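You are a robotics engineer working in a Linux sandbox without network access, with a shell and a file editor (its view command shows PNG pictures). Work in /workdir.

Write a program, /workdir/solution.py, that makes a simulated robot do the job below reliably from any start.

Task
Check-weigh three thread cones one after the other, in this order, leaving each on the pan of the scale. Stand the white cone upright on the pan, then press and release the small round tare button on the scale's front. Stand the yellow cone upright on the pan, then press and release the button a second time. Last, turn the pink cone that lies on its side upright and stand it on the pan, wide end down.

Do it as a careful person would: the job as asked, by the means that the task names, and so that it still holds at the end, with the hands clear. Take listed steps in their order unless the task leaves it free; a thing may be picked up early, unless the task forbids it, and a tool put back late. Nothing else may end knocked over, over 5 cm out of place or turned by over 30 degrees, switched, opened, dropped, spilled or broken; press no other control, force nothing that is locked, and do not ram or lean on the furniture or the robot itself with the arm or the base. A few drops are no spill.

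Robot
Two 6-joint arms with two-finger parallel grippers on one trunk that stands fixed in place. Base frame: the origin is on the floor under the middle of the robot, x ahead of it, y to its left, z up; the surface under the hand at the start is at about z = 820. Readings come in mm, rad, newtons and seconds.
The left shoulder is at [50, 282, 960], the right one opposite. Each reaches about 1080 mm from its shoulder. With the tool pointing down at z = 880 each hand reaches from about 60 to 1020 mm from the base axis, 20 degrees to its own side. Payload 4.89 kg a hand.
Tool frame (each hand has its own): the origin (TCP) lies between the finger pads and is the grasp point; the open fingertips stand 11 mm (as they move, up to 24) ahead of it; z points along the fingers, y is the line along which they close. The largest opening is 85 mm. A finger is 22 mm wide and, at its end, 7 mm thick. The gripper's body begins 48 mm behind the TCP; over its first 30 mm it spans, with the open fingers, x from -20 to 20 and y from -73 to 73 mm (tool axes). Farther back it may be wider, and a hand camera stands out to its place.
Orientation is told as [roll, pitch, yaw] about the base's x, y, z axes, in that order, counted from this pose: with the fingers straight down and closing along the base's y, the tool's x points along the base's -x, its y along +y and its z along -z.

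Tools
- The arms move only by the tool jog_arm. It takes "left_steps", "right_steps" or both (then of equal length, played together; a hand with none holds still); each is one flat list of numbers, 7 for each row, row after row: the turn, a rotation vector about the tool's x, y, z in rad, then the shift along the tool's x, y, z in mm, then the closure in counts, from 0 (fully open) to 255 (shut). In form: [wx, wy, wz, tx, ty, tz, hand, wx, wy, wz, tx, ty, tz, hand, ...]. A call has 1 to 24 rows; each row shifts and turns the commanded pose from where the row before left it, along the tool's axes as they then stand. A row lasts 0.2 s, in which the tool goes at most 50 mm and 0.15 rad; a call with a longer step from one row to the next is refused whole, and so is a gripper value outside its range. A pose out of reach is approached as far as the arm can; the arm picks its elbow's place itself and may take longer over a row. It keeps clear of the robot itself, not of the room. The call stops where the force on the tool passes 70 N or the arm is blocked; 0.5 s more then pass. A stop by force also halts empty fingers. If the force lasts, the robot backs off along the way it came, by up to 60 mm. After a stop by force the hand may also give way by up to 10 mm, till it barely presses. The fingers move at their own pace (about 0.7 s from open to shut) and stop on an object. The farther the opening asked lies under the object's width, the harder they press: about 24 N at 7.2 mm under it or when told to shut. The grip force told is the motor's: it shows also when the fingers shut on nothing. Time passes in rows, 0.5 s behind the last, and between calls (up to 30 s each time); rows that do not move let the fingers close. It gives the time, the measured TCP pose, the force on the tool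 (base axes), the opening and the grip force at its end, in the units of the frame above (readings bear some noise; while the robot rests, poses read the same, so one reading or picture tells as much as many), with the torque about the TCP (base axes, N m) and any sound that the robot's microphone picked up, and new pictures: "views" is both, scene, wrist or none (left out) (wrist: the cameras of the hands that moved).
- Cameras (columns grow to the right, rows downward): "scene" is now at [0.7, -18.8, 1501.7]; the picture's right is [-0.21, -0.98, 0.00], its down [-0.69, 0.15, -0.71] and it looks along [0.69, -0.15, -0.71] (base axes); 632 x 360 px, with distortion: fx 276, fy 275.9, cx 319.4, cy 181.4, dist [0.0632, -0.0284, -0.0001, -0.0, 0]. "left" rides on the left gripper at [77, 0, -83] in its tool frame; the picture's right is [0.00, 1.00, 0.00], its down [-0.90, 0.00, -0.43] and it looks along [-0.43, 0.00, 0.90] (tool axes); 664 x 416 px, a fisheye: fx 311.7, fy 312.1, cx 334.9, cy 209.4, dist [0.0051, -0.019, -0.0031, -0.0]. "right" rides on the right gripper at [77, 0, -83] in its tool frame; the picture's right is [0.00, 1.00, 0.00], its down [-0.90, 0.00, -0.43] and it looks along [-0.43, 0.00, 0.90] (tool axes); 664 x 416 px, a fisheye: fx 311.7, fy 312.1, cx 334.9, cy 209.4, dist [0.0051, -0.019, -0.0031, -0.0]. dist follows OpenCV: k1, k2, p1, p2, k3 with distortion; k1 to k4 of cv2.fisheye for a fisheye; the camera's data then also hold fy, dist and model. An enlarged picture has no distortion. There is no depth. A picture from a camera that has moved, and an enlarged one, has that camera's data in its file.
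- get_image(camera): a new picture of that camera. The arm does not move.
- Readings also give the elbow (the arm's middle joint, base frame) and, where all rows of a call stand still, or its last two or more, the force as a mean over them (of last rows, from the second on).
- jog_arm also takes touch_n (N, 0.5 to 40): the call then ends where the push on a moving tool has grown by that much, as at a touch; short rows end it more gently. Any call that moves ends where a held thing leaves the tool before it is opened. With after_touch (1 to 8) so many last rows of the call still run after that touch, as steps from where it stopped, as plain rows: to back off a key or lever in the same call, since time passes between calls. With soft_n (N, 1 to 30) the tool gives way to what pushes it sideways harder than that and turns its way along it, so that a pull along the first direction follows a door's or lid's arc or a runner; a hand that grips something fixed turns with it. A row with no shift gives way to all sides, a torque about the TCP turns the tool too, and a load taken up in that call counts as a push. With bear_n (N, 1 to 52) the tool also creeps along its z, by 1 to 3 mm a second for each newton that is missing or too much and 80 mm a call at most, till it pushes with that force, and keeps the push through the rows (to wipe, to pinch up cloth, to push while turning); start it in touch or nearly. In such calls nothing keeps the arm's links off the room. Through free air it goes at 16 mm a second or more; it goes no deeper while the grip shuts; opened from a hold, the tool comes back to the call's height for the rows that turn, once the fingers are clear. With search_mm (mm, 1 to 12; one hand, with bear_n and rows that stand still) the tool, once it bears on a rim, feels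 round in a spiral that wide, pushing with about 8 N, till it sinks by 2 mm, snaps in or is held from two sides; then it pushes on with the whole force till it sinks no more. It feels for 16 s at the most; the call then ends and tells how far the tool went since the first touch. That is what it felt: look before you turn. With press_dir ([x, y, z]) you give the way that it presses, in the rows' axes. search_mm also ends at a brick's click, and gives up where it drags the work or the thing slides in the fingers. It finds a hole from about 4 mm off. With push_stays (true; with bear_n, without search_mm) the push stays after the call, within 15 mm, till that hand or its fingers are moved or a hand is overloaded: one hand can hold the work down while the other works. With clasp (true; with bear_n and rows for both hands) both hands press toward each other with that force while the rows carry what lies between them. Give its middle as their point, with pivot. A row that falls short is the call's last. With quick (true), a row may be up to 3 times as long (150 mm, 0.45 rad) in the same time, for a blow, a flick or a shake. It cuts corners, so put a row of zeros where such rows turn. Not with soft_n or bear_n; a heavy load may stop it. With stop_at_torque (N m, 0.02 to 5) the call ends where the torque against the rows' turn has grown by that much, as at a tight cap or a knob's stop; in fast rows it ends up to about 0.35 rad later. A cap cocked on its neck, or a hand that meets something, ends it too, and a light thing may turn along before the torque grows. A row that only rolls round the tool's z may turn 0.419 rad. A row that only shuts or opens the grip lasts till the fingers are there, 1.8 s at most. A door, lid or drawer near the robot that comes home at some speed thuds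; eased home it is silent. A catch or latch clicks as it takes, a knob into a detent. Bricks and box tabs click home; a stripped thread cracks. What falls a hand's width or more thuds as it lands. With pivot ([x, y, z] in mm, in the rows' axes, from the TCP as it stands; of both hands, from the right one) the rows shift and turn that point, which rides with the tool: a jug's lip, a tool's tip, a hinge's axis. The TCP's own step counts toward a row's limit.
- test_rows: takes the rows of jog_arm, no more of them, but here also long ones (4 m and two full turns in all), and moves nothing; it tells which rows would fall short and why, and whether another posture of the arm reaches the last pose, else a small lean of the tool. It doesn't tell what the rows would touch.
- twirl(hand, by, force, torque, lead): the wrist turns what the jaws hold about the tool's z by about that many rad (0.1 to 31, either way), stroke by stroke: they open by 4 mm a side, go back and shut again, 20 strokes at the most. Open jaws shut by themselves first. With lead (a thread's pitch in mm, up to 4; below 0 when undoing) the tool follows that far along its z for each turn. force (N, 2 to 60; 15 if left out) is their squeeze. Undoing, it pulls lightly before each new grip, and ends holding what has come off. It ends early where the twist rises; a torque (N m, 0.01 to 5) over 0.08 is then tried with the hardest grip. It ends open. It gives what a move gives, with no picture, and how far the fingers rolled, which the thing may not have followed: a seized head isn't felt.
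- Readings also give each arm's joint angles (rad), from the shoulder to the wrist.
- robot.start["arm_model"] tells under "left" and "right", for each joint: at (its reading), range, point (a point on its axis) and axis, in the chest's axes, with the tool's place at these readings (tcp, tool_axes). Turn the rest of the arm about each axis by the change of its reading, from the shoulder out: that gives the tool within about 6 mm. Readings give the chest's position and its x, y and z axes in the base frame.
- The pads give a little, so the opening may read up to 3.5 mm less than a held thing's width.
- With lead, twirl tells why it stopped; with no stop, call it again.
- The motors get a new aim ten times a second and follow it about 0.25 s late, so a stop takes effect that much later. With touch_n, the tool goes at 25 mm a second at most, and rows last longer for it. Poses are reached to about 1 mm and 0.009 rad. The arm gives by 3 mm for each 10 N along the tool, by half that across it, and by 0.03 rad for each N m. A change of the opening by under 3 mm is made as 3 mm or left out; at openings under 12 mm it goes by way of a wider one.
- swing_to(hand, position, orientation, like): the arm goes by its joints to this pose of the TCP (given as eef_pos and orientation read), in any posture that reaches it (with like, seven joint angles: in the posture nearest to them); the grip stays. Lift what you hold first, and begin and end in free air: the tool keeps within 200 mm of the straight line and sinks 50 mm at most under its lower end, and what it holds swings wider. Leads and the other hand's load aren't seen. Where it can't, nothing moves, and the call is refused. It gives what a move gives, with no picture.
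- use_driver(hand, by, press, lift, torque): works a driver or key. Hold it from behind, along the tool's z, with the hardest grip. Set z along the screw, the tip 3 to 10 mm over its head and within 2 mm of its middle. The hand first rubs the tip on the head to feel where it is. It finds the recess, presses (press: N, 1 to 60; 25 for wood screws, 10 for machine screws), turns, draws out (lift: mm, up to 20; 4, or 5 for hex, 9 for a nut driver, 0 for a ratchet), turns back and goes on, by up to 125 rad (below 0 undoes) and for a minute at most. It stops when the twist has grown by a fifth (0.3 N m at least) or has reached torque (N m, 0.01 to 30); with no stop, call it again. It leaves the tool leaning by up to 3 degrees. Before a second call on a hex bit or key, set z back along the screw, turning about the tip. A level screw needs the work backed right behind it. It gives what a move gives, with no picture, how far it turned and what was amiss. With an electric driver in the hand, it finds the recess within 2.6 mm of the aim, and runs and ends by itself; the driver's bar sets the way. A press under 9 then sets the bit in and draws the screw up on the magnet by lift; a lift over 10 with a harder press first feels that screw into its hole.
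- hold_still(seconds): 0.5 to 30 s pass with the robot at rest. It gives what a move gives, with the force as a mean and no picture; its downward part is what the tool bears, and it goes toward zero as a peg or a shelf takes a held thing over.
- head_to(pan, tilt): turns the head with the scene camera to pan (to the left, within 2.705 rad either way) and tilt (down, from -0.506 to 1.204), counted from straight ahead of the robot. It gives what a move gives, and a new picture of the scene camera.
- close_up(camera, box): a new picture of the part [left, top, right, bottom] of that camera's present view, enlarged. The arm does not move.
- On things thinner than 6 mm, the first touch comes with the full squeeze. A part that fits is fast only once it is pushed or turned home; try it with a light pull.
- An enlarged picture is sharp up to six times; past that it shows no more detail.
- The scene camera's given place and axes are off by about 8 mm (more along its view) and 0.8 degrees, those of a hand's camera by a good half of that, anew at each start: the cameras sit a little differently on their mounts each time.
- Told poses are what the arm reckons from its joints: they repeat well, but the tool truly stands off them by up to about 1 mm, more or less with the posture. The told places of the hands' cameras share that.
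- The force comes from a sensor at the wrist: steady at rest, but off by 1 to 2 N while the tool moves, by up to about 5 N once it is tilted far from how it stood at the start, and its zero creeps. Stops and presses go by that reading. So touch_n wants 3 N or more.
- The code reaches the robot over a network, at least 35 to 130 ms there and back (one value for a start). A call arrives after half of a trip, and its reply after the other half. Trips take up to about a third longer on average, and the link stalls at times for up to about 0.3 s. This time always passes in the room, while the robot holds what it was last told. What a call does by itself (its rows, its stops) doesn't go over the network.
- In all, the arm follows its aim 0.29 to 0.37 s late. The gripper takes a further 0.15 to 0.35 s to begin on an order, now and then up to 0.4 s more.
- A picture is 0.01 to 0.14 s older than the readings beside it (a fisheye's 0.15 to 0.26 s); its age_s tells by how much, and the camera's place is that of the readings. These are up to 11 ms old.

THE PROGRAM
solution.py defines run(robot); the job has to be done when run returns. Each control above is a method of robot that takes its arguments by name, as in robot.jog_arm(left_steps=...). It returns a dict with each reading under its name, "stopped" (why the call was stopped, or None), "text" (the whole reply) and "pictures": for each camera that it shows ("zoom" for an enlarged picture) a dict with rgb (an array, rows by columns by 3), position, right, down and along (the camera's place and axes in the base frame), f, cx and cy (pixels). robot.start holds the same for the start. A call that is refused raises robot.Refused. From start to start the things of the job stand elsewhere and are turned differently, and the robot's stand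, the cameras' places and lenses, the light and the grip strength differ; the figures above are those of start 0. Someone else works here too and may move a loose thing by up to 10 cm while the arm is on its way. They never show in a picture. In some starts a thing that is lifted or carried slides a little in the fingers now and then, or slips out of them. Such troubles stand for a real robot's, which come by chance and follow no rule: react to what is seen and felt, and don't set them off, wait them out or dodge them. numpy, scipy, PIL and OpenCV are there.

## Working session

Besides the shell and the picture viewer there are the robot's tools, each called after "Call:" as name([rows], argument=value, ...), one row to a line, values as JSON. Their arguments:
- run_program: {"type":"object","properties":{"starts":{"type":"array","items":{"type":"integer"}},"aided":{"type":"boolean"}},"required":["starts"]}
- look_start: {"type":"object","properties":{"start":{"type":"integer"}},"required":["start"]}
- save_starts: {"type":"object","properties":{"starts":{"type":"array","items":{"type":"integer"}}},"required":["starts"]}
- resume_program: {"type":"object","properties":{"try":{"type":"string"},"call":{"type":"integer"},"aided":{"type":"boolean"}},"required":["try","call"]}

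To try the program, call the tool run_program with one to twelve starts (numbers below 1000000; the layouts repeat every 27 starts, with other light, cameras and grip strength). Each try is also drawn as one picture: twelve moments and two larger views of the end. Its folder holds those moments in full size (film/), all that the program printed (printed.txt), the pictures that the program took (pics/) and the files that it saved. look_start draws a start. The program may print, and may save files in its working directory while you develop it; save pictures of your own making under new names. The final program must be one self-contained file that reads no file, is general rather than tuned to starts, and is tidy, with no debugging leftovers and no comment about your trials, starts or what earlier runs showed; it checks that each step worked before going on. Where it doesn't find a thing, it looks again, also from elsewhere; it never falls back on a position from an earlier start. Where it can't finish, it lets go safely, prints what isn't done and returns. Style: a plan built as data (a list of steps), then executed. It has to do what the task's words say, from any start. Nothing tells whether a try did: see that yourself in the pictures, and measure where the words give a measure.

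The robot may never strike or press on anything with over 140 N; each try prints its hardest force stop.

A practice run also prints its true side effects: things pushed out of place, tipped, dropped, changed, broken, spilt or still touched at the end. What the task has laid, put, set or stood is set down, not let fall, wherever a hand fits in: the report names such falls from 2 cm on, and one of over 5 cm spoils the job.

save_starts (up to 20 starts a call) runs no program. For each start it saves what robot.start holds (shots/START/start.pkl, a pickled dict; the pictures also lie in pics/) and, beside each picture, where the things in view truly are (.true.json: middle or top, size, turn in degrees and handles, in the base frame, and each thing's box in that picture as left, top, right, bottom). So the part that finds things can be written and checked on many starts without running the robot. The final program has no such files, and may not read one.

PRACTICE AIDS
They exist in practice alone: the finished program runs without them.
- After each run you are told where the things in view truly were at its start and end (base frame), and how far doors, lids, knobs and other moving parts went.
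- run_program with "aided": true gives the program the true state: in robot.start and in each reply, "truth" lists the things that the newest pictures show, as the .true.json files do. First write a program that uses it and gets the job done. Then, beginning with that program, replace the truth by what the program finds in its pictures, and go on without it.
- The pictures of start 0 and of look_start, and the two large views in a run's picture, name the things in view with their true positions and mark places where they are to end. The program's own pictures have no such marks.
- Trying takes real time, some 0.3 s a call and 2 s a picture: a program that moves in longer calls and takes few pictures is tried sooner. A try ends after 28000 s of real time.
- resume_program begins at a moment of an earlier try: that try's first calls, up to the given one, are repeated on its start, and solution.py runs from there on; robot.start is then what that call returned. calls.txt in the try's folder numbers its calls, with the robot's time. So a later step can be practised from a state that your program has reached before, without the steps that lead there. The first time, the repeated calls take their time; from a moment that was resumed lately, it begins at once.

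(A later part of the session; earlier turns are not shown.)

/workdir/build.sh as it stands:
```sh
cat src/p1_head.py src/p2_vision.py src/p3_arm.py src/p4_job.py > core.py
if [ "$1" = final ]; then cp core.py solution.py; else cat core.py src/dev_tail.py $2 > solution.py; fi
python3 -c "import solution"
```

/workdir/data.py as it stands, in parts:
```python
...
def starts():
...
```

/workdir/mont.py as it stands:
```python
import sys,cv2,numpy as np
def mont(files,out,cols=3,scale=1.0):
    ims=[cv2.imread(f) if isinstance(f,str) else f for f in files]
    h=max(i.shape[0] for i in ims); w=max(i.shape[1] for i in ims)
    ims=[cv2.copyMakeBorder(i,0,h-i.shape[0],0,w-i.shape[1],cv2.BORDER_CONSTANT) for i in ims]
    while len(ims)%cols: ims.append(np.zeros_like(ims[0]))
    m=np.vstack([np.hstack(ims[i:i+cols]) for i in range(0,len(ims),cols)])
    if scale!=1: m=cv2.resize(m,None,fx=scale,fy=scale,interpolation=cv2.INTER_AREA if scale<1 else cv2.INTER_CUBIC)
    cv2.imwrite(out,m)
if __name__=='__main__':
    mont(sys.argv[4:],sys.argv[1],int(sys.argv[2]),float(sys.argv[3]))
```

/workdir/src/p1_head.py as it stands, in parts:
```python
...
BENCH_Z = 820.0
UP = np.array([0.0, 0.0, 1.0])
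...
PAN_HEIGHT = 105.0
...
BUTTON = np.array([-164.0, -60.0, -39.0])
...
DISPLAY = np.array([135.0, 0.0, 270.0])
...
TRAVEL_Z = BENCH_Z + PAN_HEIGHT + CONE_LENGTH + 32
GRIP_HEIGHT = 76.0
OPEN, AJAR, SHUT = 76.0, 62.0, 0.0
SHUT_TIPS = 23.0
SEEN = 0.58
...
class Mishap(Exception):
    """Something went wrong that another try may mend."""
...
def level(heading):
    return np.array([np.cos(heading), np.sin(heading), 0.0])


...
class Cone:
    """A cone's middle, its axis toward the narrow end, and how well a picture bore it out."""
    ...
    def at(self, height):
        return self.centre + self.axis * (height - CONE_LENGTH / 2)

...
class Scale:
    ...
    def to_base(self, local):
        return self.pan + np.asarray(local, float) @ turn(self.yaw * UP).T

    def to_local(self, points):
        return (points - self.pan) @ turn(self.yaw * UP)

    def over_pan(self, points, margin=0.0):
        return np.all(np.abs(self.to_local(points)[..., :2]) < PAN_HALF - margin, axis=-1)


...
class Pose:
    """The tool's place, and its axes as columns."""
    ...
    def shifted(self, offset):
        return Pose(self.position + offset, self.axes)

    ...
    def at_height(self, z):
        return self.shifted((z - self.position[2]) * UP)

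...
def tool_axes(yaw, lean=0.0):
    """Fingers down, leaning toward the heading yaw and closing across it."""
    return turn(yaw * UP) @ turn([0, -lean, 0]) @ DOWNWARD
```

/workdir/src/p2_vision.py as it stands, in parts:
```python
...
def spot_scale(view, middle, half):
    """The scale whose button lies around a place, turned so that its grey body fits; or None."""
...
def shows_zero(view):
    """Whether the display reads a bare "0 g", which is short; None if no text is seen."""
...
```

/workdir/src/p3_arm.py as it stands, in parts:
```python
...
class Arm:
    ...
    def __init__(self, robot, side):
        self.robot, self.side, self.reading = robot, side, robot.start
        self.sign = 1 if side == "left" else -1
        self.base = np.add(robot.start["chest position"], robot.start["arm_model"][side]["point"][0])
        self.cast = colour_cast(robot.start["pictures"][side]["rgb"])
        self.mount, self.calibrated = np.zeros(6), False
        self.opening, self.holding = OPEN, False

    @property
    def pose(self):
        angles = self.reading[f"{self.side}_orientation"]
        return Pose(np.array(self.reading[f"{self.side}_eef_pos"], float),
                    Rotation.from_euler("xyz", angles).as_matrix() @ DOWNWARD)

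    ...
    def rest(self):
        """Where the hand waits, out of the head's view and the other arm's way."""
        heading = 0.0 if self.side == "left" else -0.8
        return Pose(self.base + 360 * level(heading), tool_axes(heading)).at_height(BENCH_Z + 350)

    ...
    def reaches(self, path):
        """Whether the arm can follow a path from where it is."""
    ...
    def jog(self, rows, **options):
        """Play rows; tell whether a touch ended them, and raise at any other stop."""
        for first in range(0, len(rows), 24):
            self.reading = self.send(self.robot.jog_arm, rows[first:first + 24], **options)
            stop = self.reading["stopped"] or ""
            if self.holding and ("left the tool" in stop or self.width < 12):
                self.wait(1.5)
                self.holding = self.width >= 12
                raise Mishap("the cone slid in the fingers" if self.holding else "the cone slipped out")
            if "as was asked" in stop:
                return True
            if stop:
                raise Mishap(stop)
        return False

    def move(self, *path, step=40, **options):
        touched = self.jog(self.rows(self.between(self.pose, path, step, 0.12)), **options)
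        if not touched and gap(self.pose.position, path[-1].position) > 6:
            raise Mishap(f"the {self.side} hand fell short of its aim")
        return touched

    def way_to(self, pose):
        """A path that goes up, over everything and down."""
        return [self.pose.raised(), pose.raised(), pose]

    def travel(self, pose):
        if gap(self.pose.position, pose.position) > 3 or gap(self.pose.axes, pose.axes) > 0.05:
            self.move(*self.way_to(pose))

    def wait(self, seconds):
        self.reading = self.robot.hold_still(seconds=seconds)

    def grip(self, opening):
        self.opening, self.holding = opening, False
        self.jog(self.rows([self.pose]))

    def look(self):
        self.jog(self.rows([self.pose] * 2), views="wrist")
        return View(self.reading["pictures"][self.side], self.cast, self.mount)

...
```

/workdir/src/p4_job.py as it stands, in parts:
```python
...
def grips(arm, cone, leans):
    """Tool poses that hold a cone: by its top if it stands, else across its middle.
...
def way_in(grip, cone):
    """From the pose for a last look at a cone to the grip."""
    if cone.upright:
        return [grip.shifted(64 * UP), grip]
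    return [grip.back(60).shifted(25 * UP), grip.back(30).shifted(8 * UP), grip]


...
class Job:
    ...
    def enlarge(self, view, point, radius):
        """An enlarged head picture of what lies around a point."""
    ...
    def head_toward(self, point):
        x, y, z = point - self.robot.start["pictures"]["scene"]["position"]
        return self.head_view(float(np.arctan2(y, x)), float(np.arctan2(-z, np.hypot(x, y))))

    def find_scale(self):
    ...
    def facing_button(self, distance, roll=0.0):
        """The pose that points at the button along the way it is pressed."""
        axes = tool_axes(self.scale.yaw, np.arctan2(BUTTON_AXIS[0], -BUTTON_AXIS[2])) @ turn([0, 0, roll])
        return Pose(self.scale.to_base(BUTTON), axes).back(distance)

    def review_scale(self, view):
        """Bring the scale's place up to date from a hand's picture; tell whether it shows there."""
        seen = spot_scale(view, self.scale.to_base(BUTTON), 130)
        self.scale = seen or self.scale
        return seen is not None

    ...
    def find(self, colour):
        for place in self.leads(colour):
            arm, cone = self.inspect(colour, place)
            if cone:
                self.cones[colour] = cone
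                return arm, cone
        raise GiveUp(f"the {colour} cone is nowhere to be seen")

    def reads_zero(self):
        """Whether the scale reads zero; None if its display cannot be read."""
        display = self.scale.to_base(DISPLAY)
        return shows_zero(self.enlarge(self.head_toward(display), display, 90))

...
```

```bash
cd /workdir && cat src/p4_job.py
```

```text
# ---------------------------------------------------------------- ways to take and put a cone

def grips(arm, cone, leans):
    """Tool poses that hold a cone: by its top if it stands, else across its middle.

    For a lying cone a positive lean points the fingers toward the wide end, so
    that they come from above once it stands.
    """
    if cone.upright:
        return [Pose(cone.at(GRIP_HEIGHT), tool_axes(arm.ahead(cone.centre) + yaw, lean))
                for lean in (0.0, 0.35) for yaw in (0.0, 0.6, -0.6, 1.2, -1.2, 1.7, -1.7)]
    heading, dip = heading_of(cone.axis), np.arcsin(-cone.axis[2])
    return [Pose(cone.at(55) + 7 * UP, axes) for lean in leans
            for axes in (tool_axes(heading, -(lean - dip)), tool_axes(heading + np.pi, lean - dip))]


def way_in(grip, cone):
    """From the pose for a last look at a cone to the grip."""
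    if cone.upright:
        return [grip.shifted(64 * UP), grip]
    return [grip.back(60).shifted(25 * UP), grip.back(30).shifted(8 * UP), grip]


def way_out(put, cone):
    """Where the open hand goes after it has set a cone down."""
    return put.shifted(64 * UP) if put.axes[2, 2] < -0.9 or not cone.upright else put.back(85)


def standing_put(held, foot, heading):
    """The tool pose that stands a held cone on a place, reaching in along a heading."""
    lean = np.arctan2(-held.axis[0], -held.axis[2])
    axes = tool_axes(heading + np.pi * (lean < -0.2), lean)
    return Pose(foot - axes @ held.at(0), axes)


@dataclass
class Move:
    """One way to take a cone and set it down elsewhere."""
    grip: Pose
    carry: list
    put: Pose
    target: Cone


# ---------------------------------------------------------------- the job

class Job:
    def __init__(self, robot):
        self.robot = robot
        self.left, self.right = Arm(robot, "left"), Arm(robot, "right")
        self.cast = colour_cast(robot.start["pictures"]["scene"]["rgb"])
        self.scale = None
        self.cones = {}
        self.free_places = []

    # ----- looking

    def clear_view(self):
        for arm in (self.right, self.left):
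            arm.travel(arm.rest)

    def use(self, arm):
        """Send the other arm to rest and have this one's camera calibrated."""
        other = self.right if arm is self.left else self.left
        other.travel(other.rest)
        if not arm.calibrated:
            self.calibrate(arm)

    def head_view(self, pan, tilt):
        return View(self.robot.head_to(pan=pan, tilt=tilt)["pictures"]["scene"], self.cast)

    def enlarge(self, view, point, radius):
        """An enlarged head picture of what lies around a point."""
        middle, size = view.project(point), np.array(view.light.shape[::-1])
        half = radius * view.data["f"] / ((point - view.eye) @ view.axes[2])
        box = np.clip([middle - half, middle + half], 0, size - 1).astype(int)
        if (box[1] - box[0]).min() < 10:
            return view
        return View(self.robot.close_up(camera="scene", box=box.ravel().tolist())["pictures"]["zoom"], self.cast)

    def head_toward(self, point):
        x, y, z = point - self.robot.start["pictures"]["scene"]["position"]
        return self.head_view(float(np.arctan2(y, x)), float(np.arctan2(-z, np.hypot(x, y))))

    def find_scale(self):
        self.clear_view()
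        for pan, tilt in ((0.0, 0.7), (0.25, 0.55), (-0.4, 0.6), (0.6, 0.6)):
            view = self.head_view(pan, tilt)
            display = spot_display(view)
            if display is None:
                continue
            front = display + [-250, 0, BUTTON[2] - DISPLAY[2]]
            self.scale = spot_scale(self.enlarge(view, front, 300), front, 300)
            if self.scale:
                for colour in SLOTS:
                    seen = spot_cones(view, colour, self.scale, (600, 0), 600)
                    if seen and seen[0].score > SEEN:
                        self.cones[colour] = seen[0]
                try:
                    return self.use(self.left)
                except Mishap as mishap:
                    print(f"scale: {mishap}")
                    self.clear_view()
        raise GiveUp("no scale was found")

    def facing_button(self, distance, roll=0.0):
        """The pose that points at the button along the way it is pressed."""
        axes = tool_axes(self.scale.yaw, np.arctan2(BUTTON_AXIS[0], -BUTTON_AXIS[2])) @ turn([0, 0, roll])
        return Pose(self.scale.to_base(BUTTON), axes).back(distance)

    def review_scale(self, view):
        """Bring the scale's place up to date from a hand's picture; tell whether it shows there."""
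        seen = spot_scale(view, self.scale.to_base(BUTTON), 130)
        self.scale = seen or self.scale
        return seen is not None

    def face_scale(self, arm):
        """Bring the hand before the button, looking from elsewhere until the scale is seen."""
        for offset in ((0, 0, 0), (-30, 50, 40), (-70, -30, 80), (-90, 40, 120)):
            arm.travel(self.facing_button(130).shifted(offset))
            if self.review_scale(arm.look()):
                return arm.move(self.facing_button(130))
        raise Mishap("the button is not to be seen")

    def calibrate(self, arm):
        """Find how the hand camera truly sits by looking at the button from several sides."""
        self.face_scale(arm)
        button, sightings = self.scale.to_base(BUTTON), []
        for pose in (self.facing_button(130, 1.2), self.facing_button(70), self.facing_button(130, -1.2),
                     self.facing_button(190), Pose(button + [-40, 0, 170], tool_axes(self.scale.yaw))):
            if arm.reaches([pose]):
                arm.move(pose)
                view = arm.look()
                sightings += [(view.data, seen) for seen in spot_buttons(view, button, 50)[:1]]
        if len(sightings) >= 3:
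            arm.mount, button = fit_mount(sightings, button)
            self.scale = Scale.from_button(button, self.scale.yaw)
        arm.calibrated = True

    def inspect(self, colour, place):
        """Look at a place from above; give the arm that looked and the cone, if it is around."""
        arm = self.left if gap(place[:2], self.left.base[:2]) < 860 or place[1] > -100 else self.right
        self.use(arm)
        for _ in range(3):
            poses = (Pose(place, tool_axes(arm.ahead(place), lean))
                     .back(max(140, (TRAVEL_Z - place[2]) / np.cos(lean))) for lean in (0.0, 0.45, 0.7, -0.4))
            pose = next((p for p in poses if arm.reaches(arm.way_to(p))), None)
            if pose is None:
                break
            arm.travel(pose)
            seen = spot_cones(arm.look(), colour, self.scale, place, 240)
            if not seen or seen[0].score < 0.4:
                break
            if gap(seen[0].centre, place) < 45:
                return arm, seen[0] if seen[0].score > SEEN else None
            place = seen[0].centre
        return arm, None

    def leads(self, colour):
        """Places to look for a cone: where it was, what the head sees, then all over the bench."""
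        if colour in self.cones:
            yield self.cones.pop(colour).centre
        tried = []
        for pan, tilt in ((0.0, 0.8), (-0.4, 0.95), (0.3, 0.95)):
            self.clear_view()
            for cone in spot_cones(self.head_view(pan, tilt), colour, self.scale, (600, 0), 600):
                if cone.score > 0.4 and all(gap(cone.centre, place) > 80 for place in tried):
                    tried.append(cone.centre)
                    yield cone.centre
        yield self.scale.to_base([-30, 0, 30])
        for x, y in ((-270, 60), (-270, -180), (-480, 60), (-480, -180), (-480, -420), (-100, -260)):
            yield self.scale.to_base([x, y, 30 - PAN_HEIGHT])

    def find(self, colour):
        for place in self.leads(colour):
            arm, cone = self.inspect(colour, place)
            if cone:
                self.cones[colour] = cone
                return arm, cone
        raise GiveUp(f"the {colour} cone is nowhere to be seen")

    def reads_zero(self):
        """Whether the scale reads zero; None if its display cannot be read."""
        display = self.scale.to_base(DISPLAY)
        return shows_zero(self.enlarge(self.head_toward(display), display, 90))

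    # ----- planning

    def room(self, arm, colour, path, opening, held=None):
        """The least distance from the hand and its load to the scale and the other cones."""
        others = [cone.at(height) for name, cone in self.cones.items() if name != colour
                  for height in (15, 35, 55, 75, 90)]
        least = np.inf
        for pose in [path[0], *arm.between(path[0], path[1:], 25, 0.25)]:
            middles, radii = arm.bulk(pose, opening)
            local = self.scale.to_local(middles)[:, None]
            boxes = np.linalg.norm(local - np.clip(local, SCALE_BOXES[:, 0], SCALE_BOXES[:, 1]), axis=-1)
            least = min(least, (np.minimum(boxes.min(1), middles[:, 2] - BENCH_Z) - radii).min())
            if held:
                middles = np.vstack([middles, *(pose.give(held).at(height) for height in (15, 45, 75))])
                radii = np.r_[radii, 24, 22, 20]
            if others:
                least = min(least, (np.linalg.norm(middles[:, None] - others, axis=-1).min(1) - radii - 22).min())
        return least

    def onto_pan(self, arm, colour, cone, grip):
        """Moves that stand a cone, held so, on the pan."""
        held = grip.take(cone)
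        for slot in (SLOTS[colour], *SLOTS.values(), *SPARE_SLOTS):
            foot = self.scale.to_base([*slot, 0])
            for heading in (-0.2, 0.1, -0.5, 0.45, -0.9, 0.9):
                put = standing_put(held, foot, self.scale.yaw + heading)
                over = put.shifted(52 * UP)
                carry = [grip.at_height(max(over.position[2], grip.position[2] + 52))]
                if not self.scale.over_pan(cone.centre):
                    carry += [Pose(self.scale.to_base([x, y, 0]), put.axes).at_height(over.position[2])
                              for x, y in ((-265, 40), (-190, slot[1]))]
                yield Move(grip, [*carry, over], put, put.give(held))

    def onto_bench(self, arm, colour, cone, grip):
        """Moves that lay a lying cone on a free place, turned so that it is easy to stand up."""
        for place in self.free_places:
            for offset in (0.0, 0.6, -0.6, 1.2, -1.2):
                target = resting_cone(BENCH_Z, *place[:2], self.left.ahead(place) + offset)
                spin = turn((heading_of(target.axis) - heading_of(cone.axis)) * UP)
                put = Pose(target.centre + spin @ (grip.position - cone.centre), spin @ grip.axes)
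                height = max(grip.position[2], put.position[2] + 80) + 52
                regrip = grips(self.left, target, [0.7])[0]
                if self.room(self.left, colour, way_in(regrip, target), OPEN) > 5:
                    yield Move(grip, [grip.at_height(height), put.at_height(height), put.shifted(52 * UP)],
                               put, target)

    def choose_move(self, arm, colour, cone):
        """The first move that is within reach and clear, to the pan if there is one."""
        kinds = [(self.onto_pan, (0.7, 0.6, 0.8, 0.52))]
        if not cone.upright:
            kinds.append((self.onto_bench, (0.0, -0.35, 0.35, -0.65)))
        for margin in (8, 1, -6):
            for moves, leans in kinds:
                for grip in grips(arm, cone, leans):
                    entry = way_in(grip, cone)
                    approach = arm.way_to(entry[0]) + entry[1:]
                    if self.room(arm, colour, entry, AJAR) < min(margin, 4) or not arm.reaches(approach):
                        continue
                    clear = (move for move in moves(arm, colour, cone, grip)
                             if self.room(arm, colour, [*move.carry, move.put], 42, grip.take(cone)) > margin
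                             and self.room(arm, colour, [move.put, way_out(move.put, move.target)], AJAR) > margin - 4)
                    for move in islice(clear, 8):
                        if arm.reaches([*approach, *move.carry, move.put, way_out(move.put, move.target)]):
                            return move
        raise GiveUp(f"no arm can get at the {colour} cone")

    # ----- handling

    def take(self, arm, colour, cone, move):
        """Close the fingers on a cone, after a last look; give how it sits in the hand."""
        entry = way_in(move.grip, cone)
        arm.opening = OPEN if self.room(arm, colour, entry, OPEN) > 6 else AJAR
        arm.travel(entry[0])
        seen = [c for c in spot_cones(arm.look(), colour, self.scale, cone.centre, 80)
                if c.score > SEEN - 0.1 and c.upright == cone.upright]
        if not seen or gap(seen[0].centre, cone.centre) > 12 or seen[0].axis @ cone.axis < 0.985:
            raise Mishap("the cone is no longer where it was")
        shift = seen[0].centre - cone.centre
        self.cones[colour] = cone = seen[0]
        if arm.move(*(pose.shifted(shift) for pose in entry), step=12, touch_n=8):
            raise Mishap("the hand met something on its way in")
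        arm.grip(SHUT)
        if not 34 < arm.width < 49:
            raise Mishap(f"the fingers closed to {arm.width:.0f} mm, which is no grip on the thread")
        arm.holding = True
        held = arm.pose.take(cone)
        return Cone(held.centre * [1, 0, 1], unit(held.axis * [1, 0, 1]))

    def carry(self, arm, colour, held, move):
        """Carry a held cone over its place; give the pose that sets it down there."""
        if not move.target.upright:
            arm.move(*move.carry, step=30)
            return move.put
        foot, way = self.scale.to_local(move.target.at(0)), move.carry
        if len(way) > 2:
            arm.move(*way[:2], step=30)
            self.review_scale(arm.look())
            way = way[2:]
        foot = self.scale.to_base(foot)
        arm.move(*(pose.shifted(foot - move.target.at(0)) for pose in way), step=30)
        seen = spot_held(arm.look(), colour, arm.pose, held) or held
        axes = move.put.axes
        if seen.axis @ held.axis < np.cos(0.1):
            swing = np.arctan2(seen.axis[0], seen.axis[2]) - np.arctan2(held.axis[0], held.axis[2])
            axes = axes @ turn([0, -wrap(swing), 0])
        return Pose(foot - axes @ seen.at(0), axes)

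    def set_down(self, arm, put):
        """Lower the held cone until the surface bears it."""
        if gap(arm.pose.axes, put.axes) > 0.05 or gap(arm.pose.position[:2], put.position[:2]) > 3:
            arm.move(put.at_height(max(arm.pose.position[2], put.position[2] + 35)), step=20)
        near, deep = put.shifted(14 * UP), put.shifted(-14 * UP)
        touches = [np.inf]
        for _ in range(5):
            poses = arm.between(arm.pose, [near], 5, 0.1) if arm.pose.position[2] > near.position[2] else []
            poses += arm.between((poses or [arm.pose])[-1], [deep], 1.8, 0.1)
            if not arm.jog(arm.rows(poses), touch_n=4):
                break
            touches.append(arm.pose.position[2])
            if abs(touches[-1] - put.position[2]) < 5 or touches[-2] - touches[-1] < 2:
                return
        raise Mishap("the cone met no surface")

    def let_go(self, arm):
        """Free a hand wherever it is: lower a load until it rests, open, and draw away."""
        try:
            if arm.holding:
                arm.move(arm.pose.at_height(BENCH_Z + 20), step=3, touch_n=4)
        except Mishap as mishap:
            print(f"letting go: {mishap}")
        try:
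            arm.grip(max(arm.opening, AJAR))
            arm.move(arm.pose.back(30), arm.pose.back(30).raised(), step=20)
        except Mishap as mishap:
            print(f"drawing away: {mishap}")

    def stand(self, colour):
        """Go on until the cone is seen standing on the pan; tell whether it had to be handled."""
        for attempt in range(ATTEMPTS):
            arm = self.left
            try:
                arm, cone = self.find(colour)
                if cone.upright and self.scale.over_pan(cone.centre, 30):
                    return attempt > 0
                if attempt == 0 and cone.upright and not self.scale.over_pan(cone.centre):
                    self.free_places.append(cone.centre)
                move = self.choose_move(arm, colour, cone)
                held = self.take(arm, colour, cone, move)
                try:
                    self.set_down(arm, self.carry(arm, colour, held, move))
                finally:
                    below = arm.pose.give(held).centre
                    self.cones[colour] = resting_cone(BENCH_Z + PAN_HEIGHT * self.scale.over_pan(below), *below[:2])
                arm.grip(AJAR)
                arm.move(way_out(arm.pose, move.target), step=20)
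            except Mishap as mishap:
                print(f"{colour} cone: {mishap}")
                self.let_go(arm)
        raise GiveUp(f"the {colour} cone would not stand on the pan")

    def press(self, arm, force):
        """Press the button with the shut fingertips and release it; tell whether it clicked."""
        arm.opening = SHUT
        self.face_scale(arm)
        arm.move(self.facing_button(SHUT_TIPS + 11), step=25)
        inward = arm.between(arm.pose, [self.facing_button(SHUT_TIPS - 8 - force / 3)], 1.0 + force / 40, 0.1)
        outward = arm.between(inward[-1], [inward[-1].back(25)], 13, 0.1)
        arm.jog(arm.rows(inward + outward)[-24:], touch_n=force, after_touch=len(outward))
        clicked = "click" in arm.reading.get("heard", "")
        arm.move(self.facing_button(130))
        return clicked

    def tare(self):
        arm = self.left
        for force in (10, 22, 40):
            try:
                self.use(arm)
                clicked = self.press(arm, force)
            except Mishap as mishap:
                print(f"tare button: {mishap}")
                self.let_go(arm)
                continue
            for _ in range(5):
                arm.wait(1.0)
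                zero = self.reads_zero()
                if zero or (zero is None and clicked):
                    arm.opening = OPEN
                    return
        raise GiveUp("the scale does not tare")

    def check(self):
        for _ in range(3):
            if not any([self.stand(colour) for colour in SLOTS]):
                return self.clear_view()
        raise GiveUp("the cones do not stay standing")


def run(robot):
    job = Job(robot)
    for done, (step, arguments, words) in enumerate(PLAN):
        try:
            getattr(job, step)(*arguments)
        except (GiveUp, Mishap, robot.Refused) as trouble:
            for arm in (job.left, job.right):
                job.let_go(arm)
            print(f"Stopped: {trouble}. Not done: {'; '.join(words for _, _, words in PLAN[done:])}.")
            return
        print(f"done: {words}")
```

```bash
cd /workdir && cat data.py && cat > e_rest.py <<'EOF'

def dev_run(robot):
    job = Job(robot)
    job.find_scale()
    arm, cone = job.find('pink')
    print('pink', cone)
    L, R = job.left, job.right
    for h, r, z, lean in ((-0.8,360,1170,0), (-0.3,420,1170,0), (0.0,450,1200,0), (-0.3,560,1200,0), (-0.6,560,1200,0), (-1.2,420,1170,0), (-1.6,420,1170,0), (-1.6,560,1170,0),(-1.0,600,1170,0)):
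        p = Pose(R.base + r * level(h), tool_axes(h, lean)).at_height(z)
        if not R.reaches(R.way_to(p)):
            print(h, r, 'unreach'); continue
        try: R.travel(p)
        except Mishap as m: print(m)
        res = []
        for dx, dy in ((0,0), (-30,0), (0,-30), (-30,-30), (-60,-60)):
            c = Cone(cone.centre + [dx, dy, 0], cone.axis)
            s = ''
            for g in grips(L, c, (0.7, 0.52)):
                e = way_in(g, c)
                s += 'Y' if L.reaches(L.way_to(e[0]) + e[1:]) else '.'
            res.append(s)
        print(h, r, z, R.reading['right_elbow'], res)
EOF
sh build.sh dev e_rest.py; python3 - <<'EOF'
import sys; sys.path.insert(0,'/workdir')
from data import starts
for s, st, tr in starts():
    d={t['name']:t for t in tr} if isinstance(tr,list) else tr
    print(s, [ (k, [round(x) for x in (v.get('middle') or v.get('top'))]) for k,v in d.items() if 'pink' in k or 'white' in k or 'yellow' in k])
EOF
```

```text
import json,pickle,glob,numpy as np
def starts():
    for s in sorted(int(p.split('/')[1]) for p in glob.glob('shots/*')):
        d=pickle.load(open(f'shots/{s}/start.pkl','rb'))
        th=[]
        for c in ('scene','left','right'): th+=json.load(open(f'shots/{s}/pics/000_{c}.true.json'))['things']
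        pan=np.array([t for t in th if t['name']=='shop scale pan'][0]['top'])
        cones=np.array([t['centre'] for t in th if t['name']=='thread cone'])
        T={k:cones[np.argmin(np.linalg.norm(cones-pan-o,axis=1))] for k,o in dict(white=[-440,0,-51],yellow=[-460,-140,-51],pink=[-473,-339,-85]).items()}
        T['pan']=pan; T['button']=pan+[-164,-60,-39]
        yield s,d,TTraceback (most recent call last):
  File "<stdin>", line 5, in <module>
AttributeError: 'numpy.ndarray' object has no attribute 'get'
```

```bash
cd /workdir && python3 - <<'EOF'
from data import starts
for s, st, T in starts():
    print(s, {k:v.round().astype(int).tolist() for k,v in T.items() if k!='button'})
EOF
```

```text
0 {'white': [419, 137, 874], 'yellow': [383, -3, 874], 'pink': [387, -219, 840], 'pan': [860, 120, 925]}
1 {'white': [360, 136, 874], 'yellow': [368, -6, 874], 'pink': [337, -219, 840], 'pan': [810, 120, 925]}
2 {'white': [405, 189, 874], 'yellow': [400, 30, 874], 'pink': [387, -169, 840], 'pan': [860, 170, 925]}
3 {'white': [405, 103, 874], 'yellow': [419, -33, 874], 'pink': [387, -219, 840], 'pan': [860, 120, 925]}
4 {'white': [425, 108, 874], 'yellow': [400, -20, 874], 'pink': [387, -219, 840], 'pan': [860, 120, 925]}
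5 {'white': [384, 153, 874], 'yellow': [350, 30, 874], 'pink': [337, -169, 840], 'pan': [810, 170, 925]}
6 {'white': [364, 186, 874], 'yellow': [347, 38, 874], 'pink': [337, -169, 840], 'pan': [810, 170, 925]}
7 {'white': [420, 120, 874], 'yellow': [390, -29, 874], 'pink': [387, -219, 840], 'pan': [860, 120, 925]}
8 {'white': [370, 120, 874], 'yellow': [340, -17, 874], 'pink': [337, -219, 840], 'pan': [810, 120, 925]}
9 {'white': [402, 109, 874], 'yellow': [400, -20, 874], 'pink': [387, -219, 840], 'pan': [860, 120, 925]}
10 {'white': [364, 109, 874], 'yellow': [345, -12, 874], 'pink': [337, -219, 840], 'pan': [810, 120, 925]}
11 {'white': [372, 129, 874], 'yellow': [350, -20, 874], 'pink': [337, -219, 840], 'pan': [810, 120, 925]}
12 {'white': [357, 183, 874], 'yellow': [350, 30, 874], 'pink': [337, -169, 840], 'pan': [810, 170, 925]}
13 {'white': [382, 103, 874], 'yellow': [350, -20, 874], 'pink': [337, -219, 840], 'pan': [810, 120, 925]}
14 {'white': [353, 159, 874], 'yellow': [364, 18, 874], 'pink': [337, -169, 840], 'pan': [810, 170, 925]}
15 {'white': [409, 131, 874], 'yellow': [400, -20, 874], 'pink': [387, -219, 840], 'pan': [860, 120, 925]}
16 {'white': [370, 106, 874], 'yellow': [340, -16, 874], 'pink': [337, -219, 840], 'pan': [810, 120, 925]}
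17 {'white': [356, 119, 874], 'yellow': [363, -22, 874], 'pink': [337, -219, 840], 'pan': [810, 120, 925]}
18 {'white': [405, 106, 874], 'yellow': [417, -29, 874], 'pink': [387, -219, 840], 'pan': [860, 120, 925]}
19 {'white': [420, 120, 874], 'yellow': [406, -3, 874], 'pink': [387, -219, 840], 'pan': [860, 120, 925]}
20 {'white': [377, 158, 874], 'yellow': [346, 12, 874], 'pink': [337, -169, 840], 'pan': [810, 170, 925]}
21 {'white': [435, 130, 874], 'yellow': [400, -20, 874], 'pink': [387, -219, 840], 'pan': [860, 120, 925]}
22 {'white': [411, 154, 874], 'yellow': [399, 48, 874], 'pink': [387, -169, 840], 'pan': [860, 170, 925]}
23 {'white': [437, 117, 874], 'yellow': [400, -20, 874], 'pink': [387, -219, 840], 'pan': [860, 120, 925]}
24 {'white': [432, 103, 874], 'yellow': [403, -2, 874], 'pink': [387, -219, 840], 'pan': [860, 120, 925]}
25 {'white': [370, 120, 874], 'yellow': [353, -37, 874], 'pink': [337, -219, 840], 'pan': [810, 120, 925]}
26 {'white': [370, 170, 874], 'yellow': [369, 27, 874], 'pink': [337, -169, 840], 'pan': [810, 170, 925]}
```

Call:
run_program(starts=[5])

```text
start 5: the program ran to its end; ended at 66 s after 222 calls; force stops 0; side effects: none; picture: runs/007_start5/film.png
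truly, at the start (base frame, mm): thread cone middle [384.0, 153.0, 874.0], turned -33.0 degrees; shop scale pan top [810.0, 170.0, 925.0], turned -90.0 degrees; shop scale tare button middle [646.0, 110.0, 884.0], slid to -0.0 (shut 0.0, open 2.0); thread cone middle [350.0, 30.0, 874.0], turned 180.0 degrees; thread cone middle [337.0, -169.0, 840.0], turned 180.0 degrees; rubber stamp middle [510.0, -120.0, 859.0], turned -90.0 degrees; spent cardboard core middle [510.0, 300.0, 874.0], turned 180.0 degrees; thread cone middle [670.0, -220.0, 874.0], turned 70.0 degrees; thread cone middle [590.0, -310.0, 874.0], turned -130.0 degrees; thread cone middle [510.0, -320.0, 874.0], turned 180.0 degrees; thread cone middle [670.0, -300.0, 874.0], turned -80.0 degrees; nail brush middle [520.0, 190.0, 837.0], turned -90.0 degrees; thread cone middle [740.0, -205.0, 874.0], turned 170.0 degrees; ink pad middle [660.0, -90.0, 828.0], turned -90.0 degrees; thread cone middle [534.0, -410.0, 877.0], turned -142.0 degrees; thread cone middle [585.0, -409.0, 877.0], turned -179.0 degrees
truly, at the end (base frame, mm): thread cone middle [384.0, 153.0, 874.0], turned -33.0 degrees; shop scale pan top [810.0, 170.0, 925.0], turned -90.0 degrees; shop scale tare button middle [646.0, 110.0, 884.0], slid to -0.0 (shut 0.0, open 2.0); thread cone middle [350.0, 30.0, 874.0], turned 180.0 degrees; thread cone middle [337.0, -169.0, 840.0], turned 180.0 degrees; rubber stamp middle [510.0, -120.0, 859.0], turned -90.0 degrees; thread cone middle [510.0, -320.0, 874.0], turned 180.0 degrees; lid middle [564.0, -1101.0, 936.0], turned to -0.0 degrees (shut 0.0, open 130.0); thread cone middle [590.0, -310.0, 874.0], turned -130.0 degrees; index card middle [505.0, 35.0, 821.0], turned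 -90.0 degrees; thread cone middle [739.0, -964.0, 1138.0], turned -53.0 degrees; thread cone middle [534.0, -410.0, 877.0], turned -142.0 degrees; thread cone middle [670.0, -220.0, 874.0], turned 70.0 degrees; ink pad middle [660.0, -90.0, 828.0], turned -90.0 degrees; thread cone middle [585.0, -409.0, 877.0], turned -179.0 degrees; Tajuleem box of red thread middle [570.0, -1100.0, 877.0], turned -177.0 degrees
truly, parts that move: shop scale tare button slides from 0 (shut) to 2 (open) mm: -0 at the start, -0 to -0 on the way, -0 at the end; lid turns from 0 (shut) to 130 (open) degrees: 112 at the start, -0 to 112 on the way, -0 at the end; supplies drawer slides from 0 (shut) to 320 (open) mm: 0 at the start, 0 to 0 on the way, 0 at the end; lid turns from 0 (shut) to 130 (open) degrees: 112 at the start, 112 to 112 on the way, 112 at the end; lid turns from 0 (shut) to 130 (open) degrees: 100 at the start, 100 to 100 on the way, 100 at the end; lid turns from 0 (shut) to 130 (open) degrees: -0 at the start, -0 to -0 on the way, -0 at the end
pink Cone(centre=array([ 336.55, -170.54,  840.5 ]), axis=array([-0.41, -0.91, -0.07]), score=np.float64(0.935920304640825))
-0.8 360 1170 [7.9, -275.8, 1356.9] ['....', '....', '....', '....', '....']
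-0.3 420 1170 [-11.0, -360.0, 1374.8] ['Y.YY', '..YY', 'Y.YY', '..Y.', '....']
0.0 450 1200 [7.1, -396.1, 1380.8] ['YYYY', 'YYYY', 'YYYY', 'YYYY', '..Y.']
-0.3 560 1200 [113.0, -444.0, 1380.9] ['....', '....', '....', '....', '....']
-0.6 560 1200 [101.9, -456.9, 1380.8] ['....', '....', '....', '....', '....']
-1.2 420 1170 [62.0, -327.0, 1375.1] ['....', '....', '....', '....', '....']
-1.6 420 1170 [98.9, -335.0, 1375.1] ['....', '....', '....', '....', '....']
-1.6 560 1170 [52.1, -474.0, 1381.9] ['YYYY', 'YYYY', 'YYYY', 'YYYY', '..YY']
-1.0 600 1170 [99.1, -506.0, 1375.0] ['..YY', '..Y.', '..Y.', '....', '....']
```

```bash
cd /workdir && grep -n "spot_scale\|spot_held" runs/006_start5/dev.txt | cut -c1-200; grep -B1 "spot_scale None" runs/006_start5/dev.txt | cut -c1-200; python3 - <<'EOF'
import pickle, numpy as np
from mont import mont
st, log = pickle.load(open('runs/006_start5/log.pkl','rb'))
import re
lines=open('runs/006_start5/dev.txt').read().split('\n')
idx=[int(lines[i-1].split()[0]) for i,l in enumerate(lines) if 'spot_scale None' in l]
ims=[log[i-1][2]['pictures']['left']['rgb'] for i in idx]
st2, log2 = pickle.load(open('runs/007_start5/log.pkl','rb'))
mont(ims,'v.png',2,1)
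EOF
```

```text
5:   > spot_scale Scale(pan=array([808.21, 170.48, 925.  ]), yaw=np.float64(0.003933804753332618))
11:   > spot_scale Scale(pan=array([802.23, 165.85, 925.  ]), yaw=np.float64(0.014025761456647273))
77:   > spot_scale None
80:   > spot_held (Cone(centre=array([-0.17, -0.  , 28.97]), axis=array([-0.03,  0.  , -1.  ]), score=0.0), Cone(centre=array([-0.17, -0.  , 21.7 ]), axis=array([-0.,  0., -1.]), score=0.0))
90:   > spot_scale Scale(pan=array([808.16, 171.44, 925.  ]), yaw=np.float64(0.015353320555346273))
109:   > spot_scale None
112:   > spot_held (Cone(centre=array([-0.8 ,  0.  , 21.73]), axis=array([ 0.04,  0.  , -1.  ]), score=0.0), Cone(centre=array([-0.08,  0.  , 22.1 ]), axis=array([ 0., -0., -1.]), score=0.0))
122:   > spot_scale Scale(pan=array([808.27, 171.81, 925.  ]), yaw=np.float64(0.01659927630749289))
185:   > spot_scale None
188:   > spot_held (Cone(centre=array([-5.11, -0.  , 10.61]), axis=array([-0.86,  0.  , -0.5 ]), score=0.0), Cone(centre=array([-3.74,  0.  ,  6.18]), axis=array([-0.85,  0.  , -0.53]), score=0.0))
75 jog_arm 113.8 l [544.6, 208.1, 1052.0] [-0.005, 0.003, -0.189] w 40.0 F [0.0, 0.0, -0.6] ['left'] 
   > spot_scale None
--
103 jog_arm 163.3 l [541.6, 208.2, 1053.4] [0.007, -0.005, -0.183] w 40.7 F [-0.1, -0.3, -0.1] ['left'] 
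   > spot_scale None
--
176 jog_arm 265.3 l [543.3, 206.5, 1031.4] [0.011, -1.016, -0.19] w 43.3 F [1.0, -1.7, -1.1] ['left'] 
   > spot_scale None
```

View /workdir/v.png

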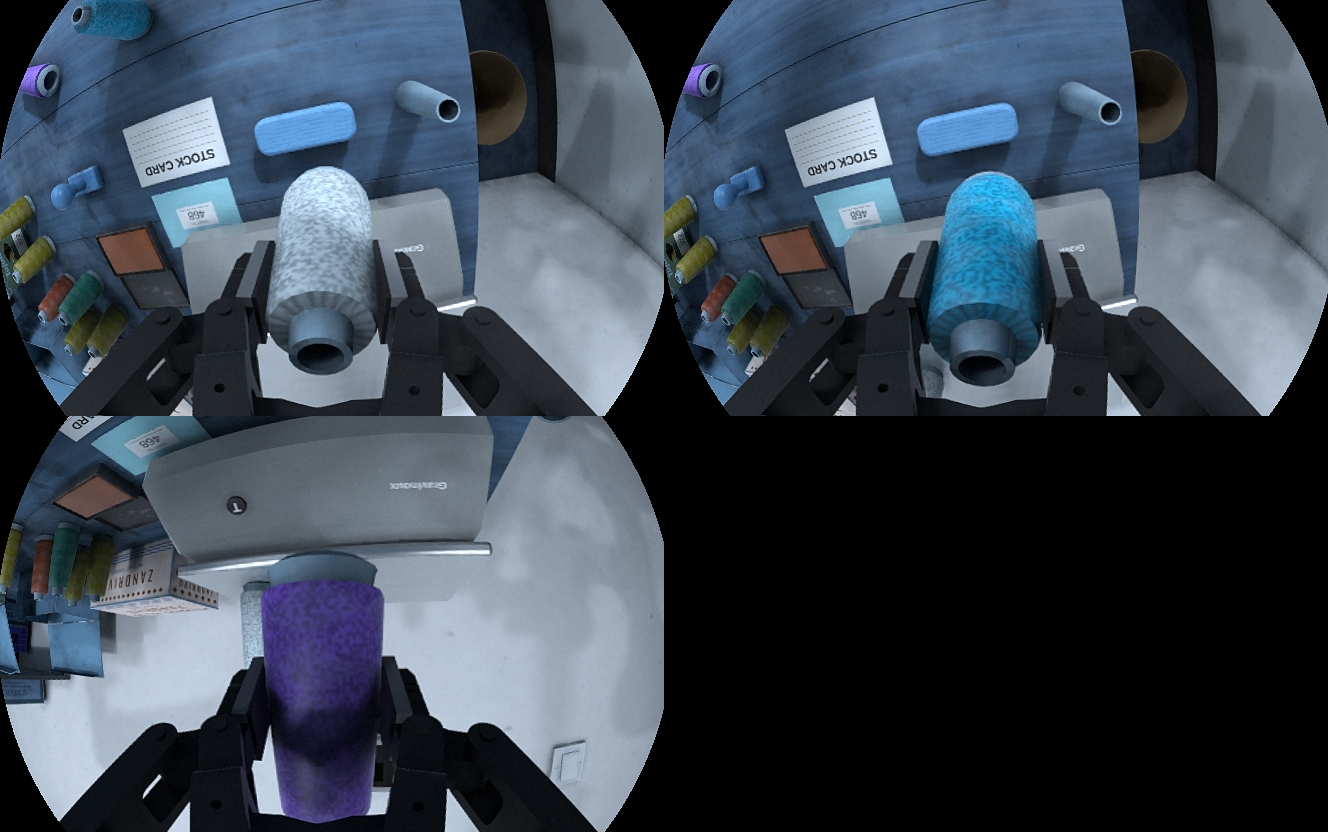

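View /workdir/runs/007_start5/film.png

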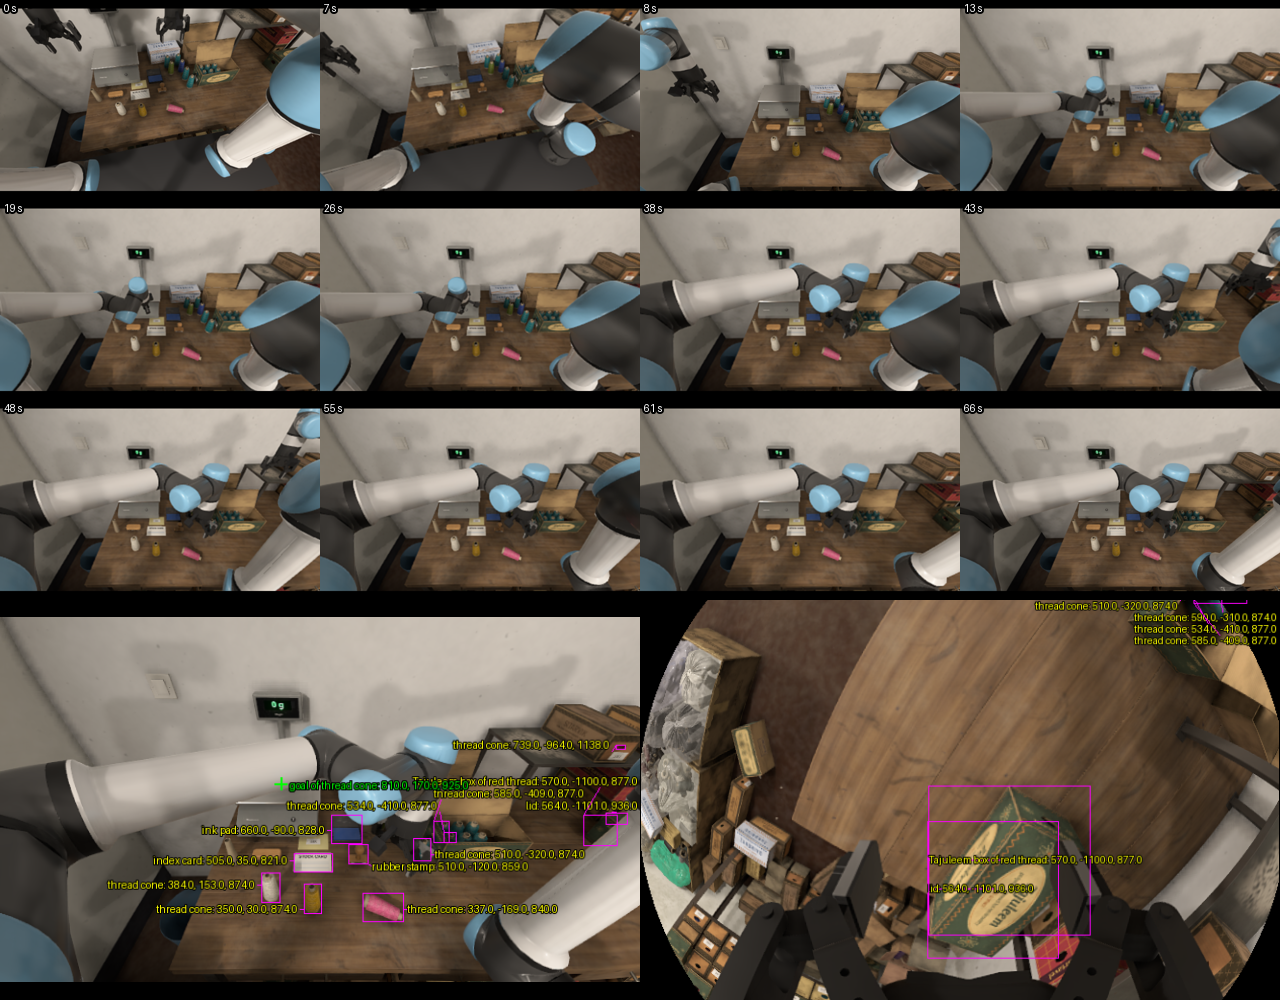

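```bash
cd /workdir && python3 - <<'EOF'
import re
def sub(f, a, b, n=1):
    s=open(f).read(); assert s.count(a)>=1, (f,a); assert n!=1 or s.count(a)==1,(f,a,s.count(a)); open(f,'w').write(s.replace(a,b))
sub('src/p3_arm.py','''        heading = 0.0 if self.side == "left" else -0.8
        return Pose(self.base + 360 * level(heading), tool_axes(heading)).at_height(BENCH_Z + 350)''',
'''        heading, reach = (0.0, 360) if self.side == "left" else (-1.5, 570)
        return Pose(self.base + reach * level(heading), tool_axes(heading)).at_height(BENCH_Z + 350)''')
sub('src/p3_arm.py','''        self.opening, self.holding = OPEN, False

''','''        self.opening, self.taken_at = OPEN, None

''')
sub('src/p3_arm.py','''            if self.holding and ("left the tool" in stop or self.width < 12):
                self.wait(1.5)
                self.holding = self.width >= 12
                raise Mishap("the cone slid in the fingers" if self.holding else "the cone slipped out")''',
'''            if self.taken_at and ("left the tool" in stop or self.width < 12):
                self.wait(1.5)
                if self.width >= 12:
                    raise Mishap("the cone slid in the fingers")
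                self.taken_at = None
                raise Mishap("the cone slipped out")''')
sub('src/p3_arm.py','self.opening, self.holding = opening, False','self.opening, self.taken_at = opening, None')
sub('src/p4_job.py','        arm.holding = True\n','        arm.taken_at = arm.pose\n')
sub('src/p4_job.py','''                over = put.shifted(52 * UP)
                carry = [grip.at_height(max(over.position[2], grip.position[2] + 52))]
                if not self.scale.over_pan(cone.centre):
                    carry += [Pose(self.scale.to_base([x, y, 0]), put.axes).at_height(over.position[2])
                              for x, y in ((-265, 40), (-190, slot[1]))]
''','''                over = put.shifted(HOVER * UP)
                carry = [grip.at_height(max(over.position[2], grip.position[2] + HOVER))]
                if not self.scale.over_pan(cone.centre):
                    lane = min(slot[1], BUTTON[1] - 55) if slot[1] < BUTTON[1] else max(slot[1], BUTTON[1] + 55)
                    carry += [Pose(self.scale.to_base([x, lane, 0]), put.axes).at_height(over.position[2])
                              for x in (-240, -130)]
''')
sub('src/p4_job.py','''                height = max(grip.position[2], put.position[2] + 80) + 52''','''                height = max(grip.position[2], put.position[2] + 100) + HOVER''')
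sub('src/p4_job.py','put.at_height(height), put.shifted(52 * UP)],','put.at_height(height), put.shifted(HOVER * UP)],')
sub('src/p1_head.py','GRIP_HEIGHT = 76.0\n','GRIP_HEIGHT = 76.0\nHOVER = 32.0\n')
sub('src/p4_job.py','''        if not move.target.upright:
            arm.move(*move.carry, step=30)
            return move.put
        foot, way = self.scale.to_local(move.target.at(0)), move.carry
        if len(way) > 2:
            arm.move(*way[:2], step=30)
            self.review_scale(arm.look())
            way = way[2:]
        foot = self.scale.to_base(foot)
        arm.move(*(pose.shifted(foot - move.target.at(0)) for pose in way), step=30)
        seen''','''        arm.move(*move.carry, step=30)
        if not move.target.upright:
            return move.put
        seen''')
sub('src/p4_job.py','np.cos(0.1):','np.cos(0.14):')
sub('src/p4_job.py','return Pose(foot - axes @ seen.at(0), axes)','return Pose(move.target.at(0) - axes @ seen.at(0), axes)')
sub('src/p4_job.py','put.position[2] + 35)), step=20)','put.position[2] + HOVER - 8)), step=20)')
sub('src/p4_job.py','''        """Free a hand wherever it is: lower a load until it rests, open, and draw away."""
        try:
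            if arm.holding:
                arm.move(arm.pose.at_height(BENCH_Z + 20), step=3, touch_n=4)
        except Mishap as mishap:
            print(f"letting go: {mishap}")
''','''        """Free a hand: lower a load where it was taken until it rests, open, and draw away."""
        try:
            if arm.taken_at:
                height = max(arm.pose.position[2], arm.taken_at.position[2] + PAN_HEIGHT + HOVER)
                arm.move(arm.pose.at_height(height), arm.taken_at.at_height(height), step=25)
                arm.move(arm.taken_at.shifted(-10 * UP), step=3, touch_n=4)
        except Mishap as mishap:
            print(f"putting back: {mishap}")
''')
sub('src/p4_job.py','''    def review_scale(self, view):
        """Bring the scale's place up to date from a hand's picture; tell whether it shows there."""
        seen = spot_scale(view, self.scale.to_base(BUTTON), 130)
        self.scale = seen or self.scale
        return seen is not None

''','')
sub('src/p4_job.py','''            if self.review_scale(arm.look()):
                return''','''            seen = spot_scale(arm.look(), self.scale.to_base(BUTTON), 130)
            if seen:
                self.scale = seen
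                return''')
sub('src/p4_job.py','''        display = self.scale.to_base(DISPLAY)
        return shows_zero(self.enlarge(self.head_toward(display), display, 90))''','''        return shows_zero(self.enlarge(self.head_toward(self.scale.pan), self.scale.to_base(DISPLAY), 90))''')
sub('src/p4_job.py','''            for _ in range(5):
                arm.wait(1.0)
                zero = self.reads_zero()
                if zero or (zero is None and clicked):
                    arm.opening = OPEN
                    return
''','''            for _ in range(5):
                arm.wait(1.0)
                if self.reads_zero():
                    return
            if clicked:
                return print("tare button: it clicked, but the display could not be read as zero")
''')
sub('src/p4_job.py','''        arm.move(self.facing_button(130))
        return clicked''','''        arm.move(self.facing_button(130))
        arm.opening = OPEN
        return clicked''')
EOF
grep -n holding src/*.py; sh build.sh dev
```

```text
(no output)
```

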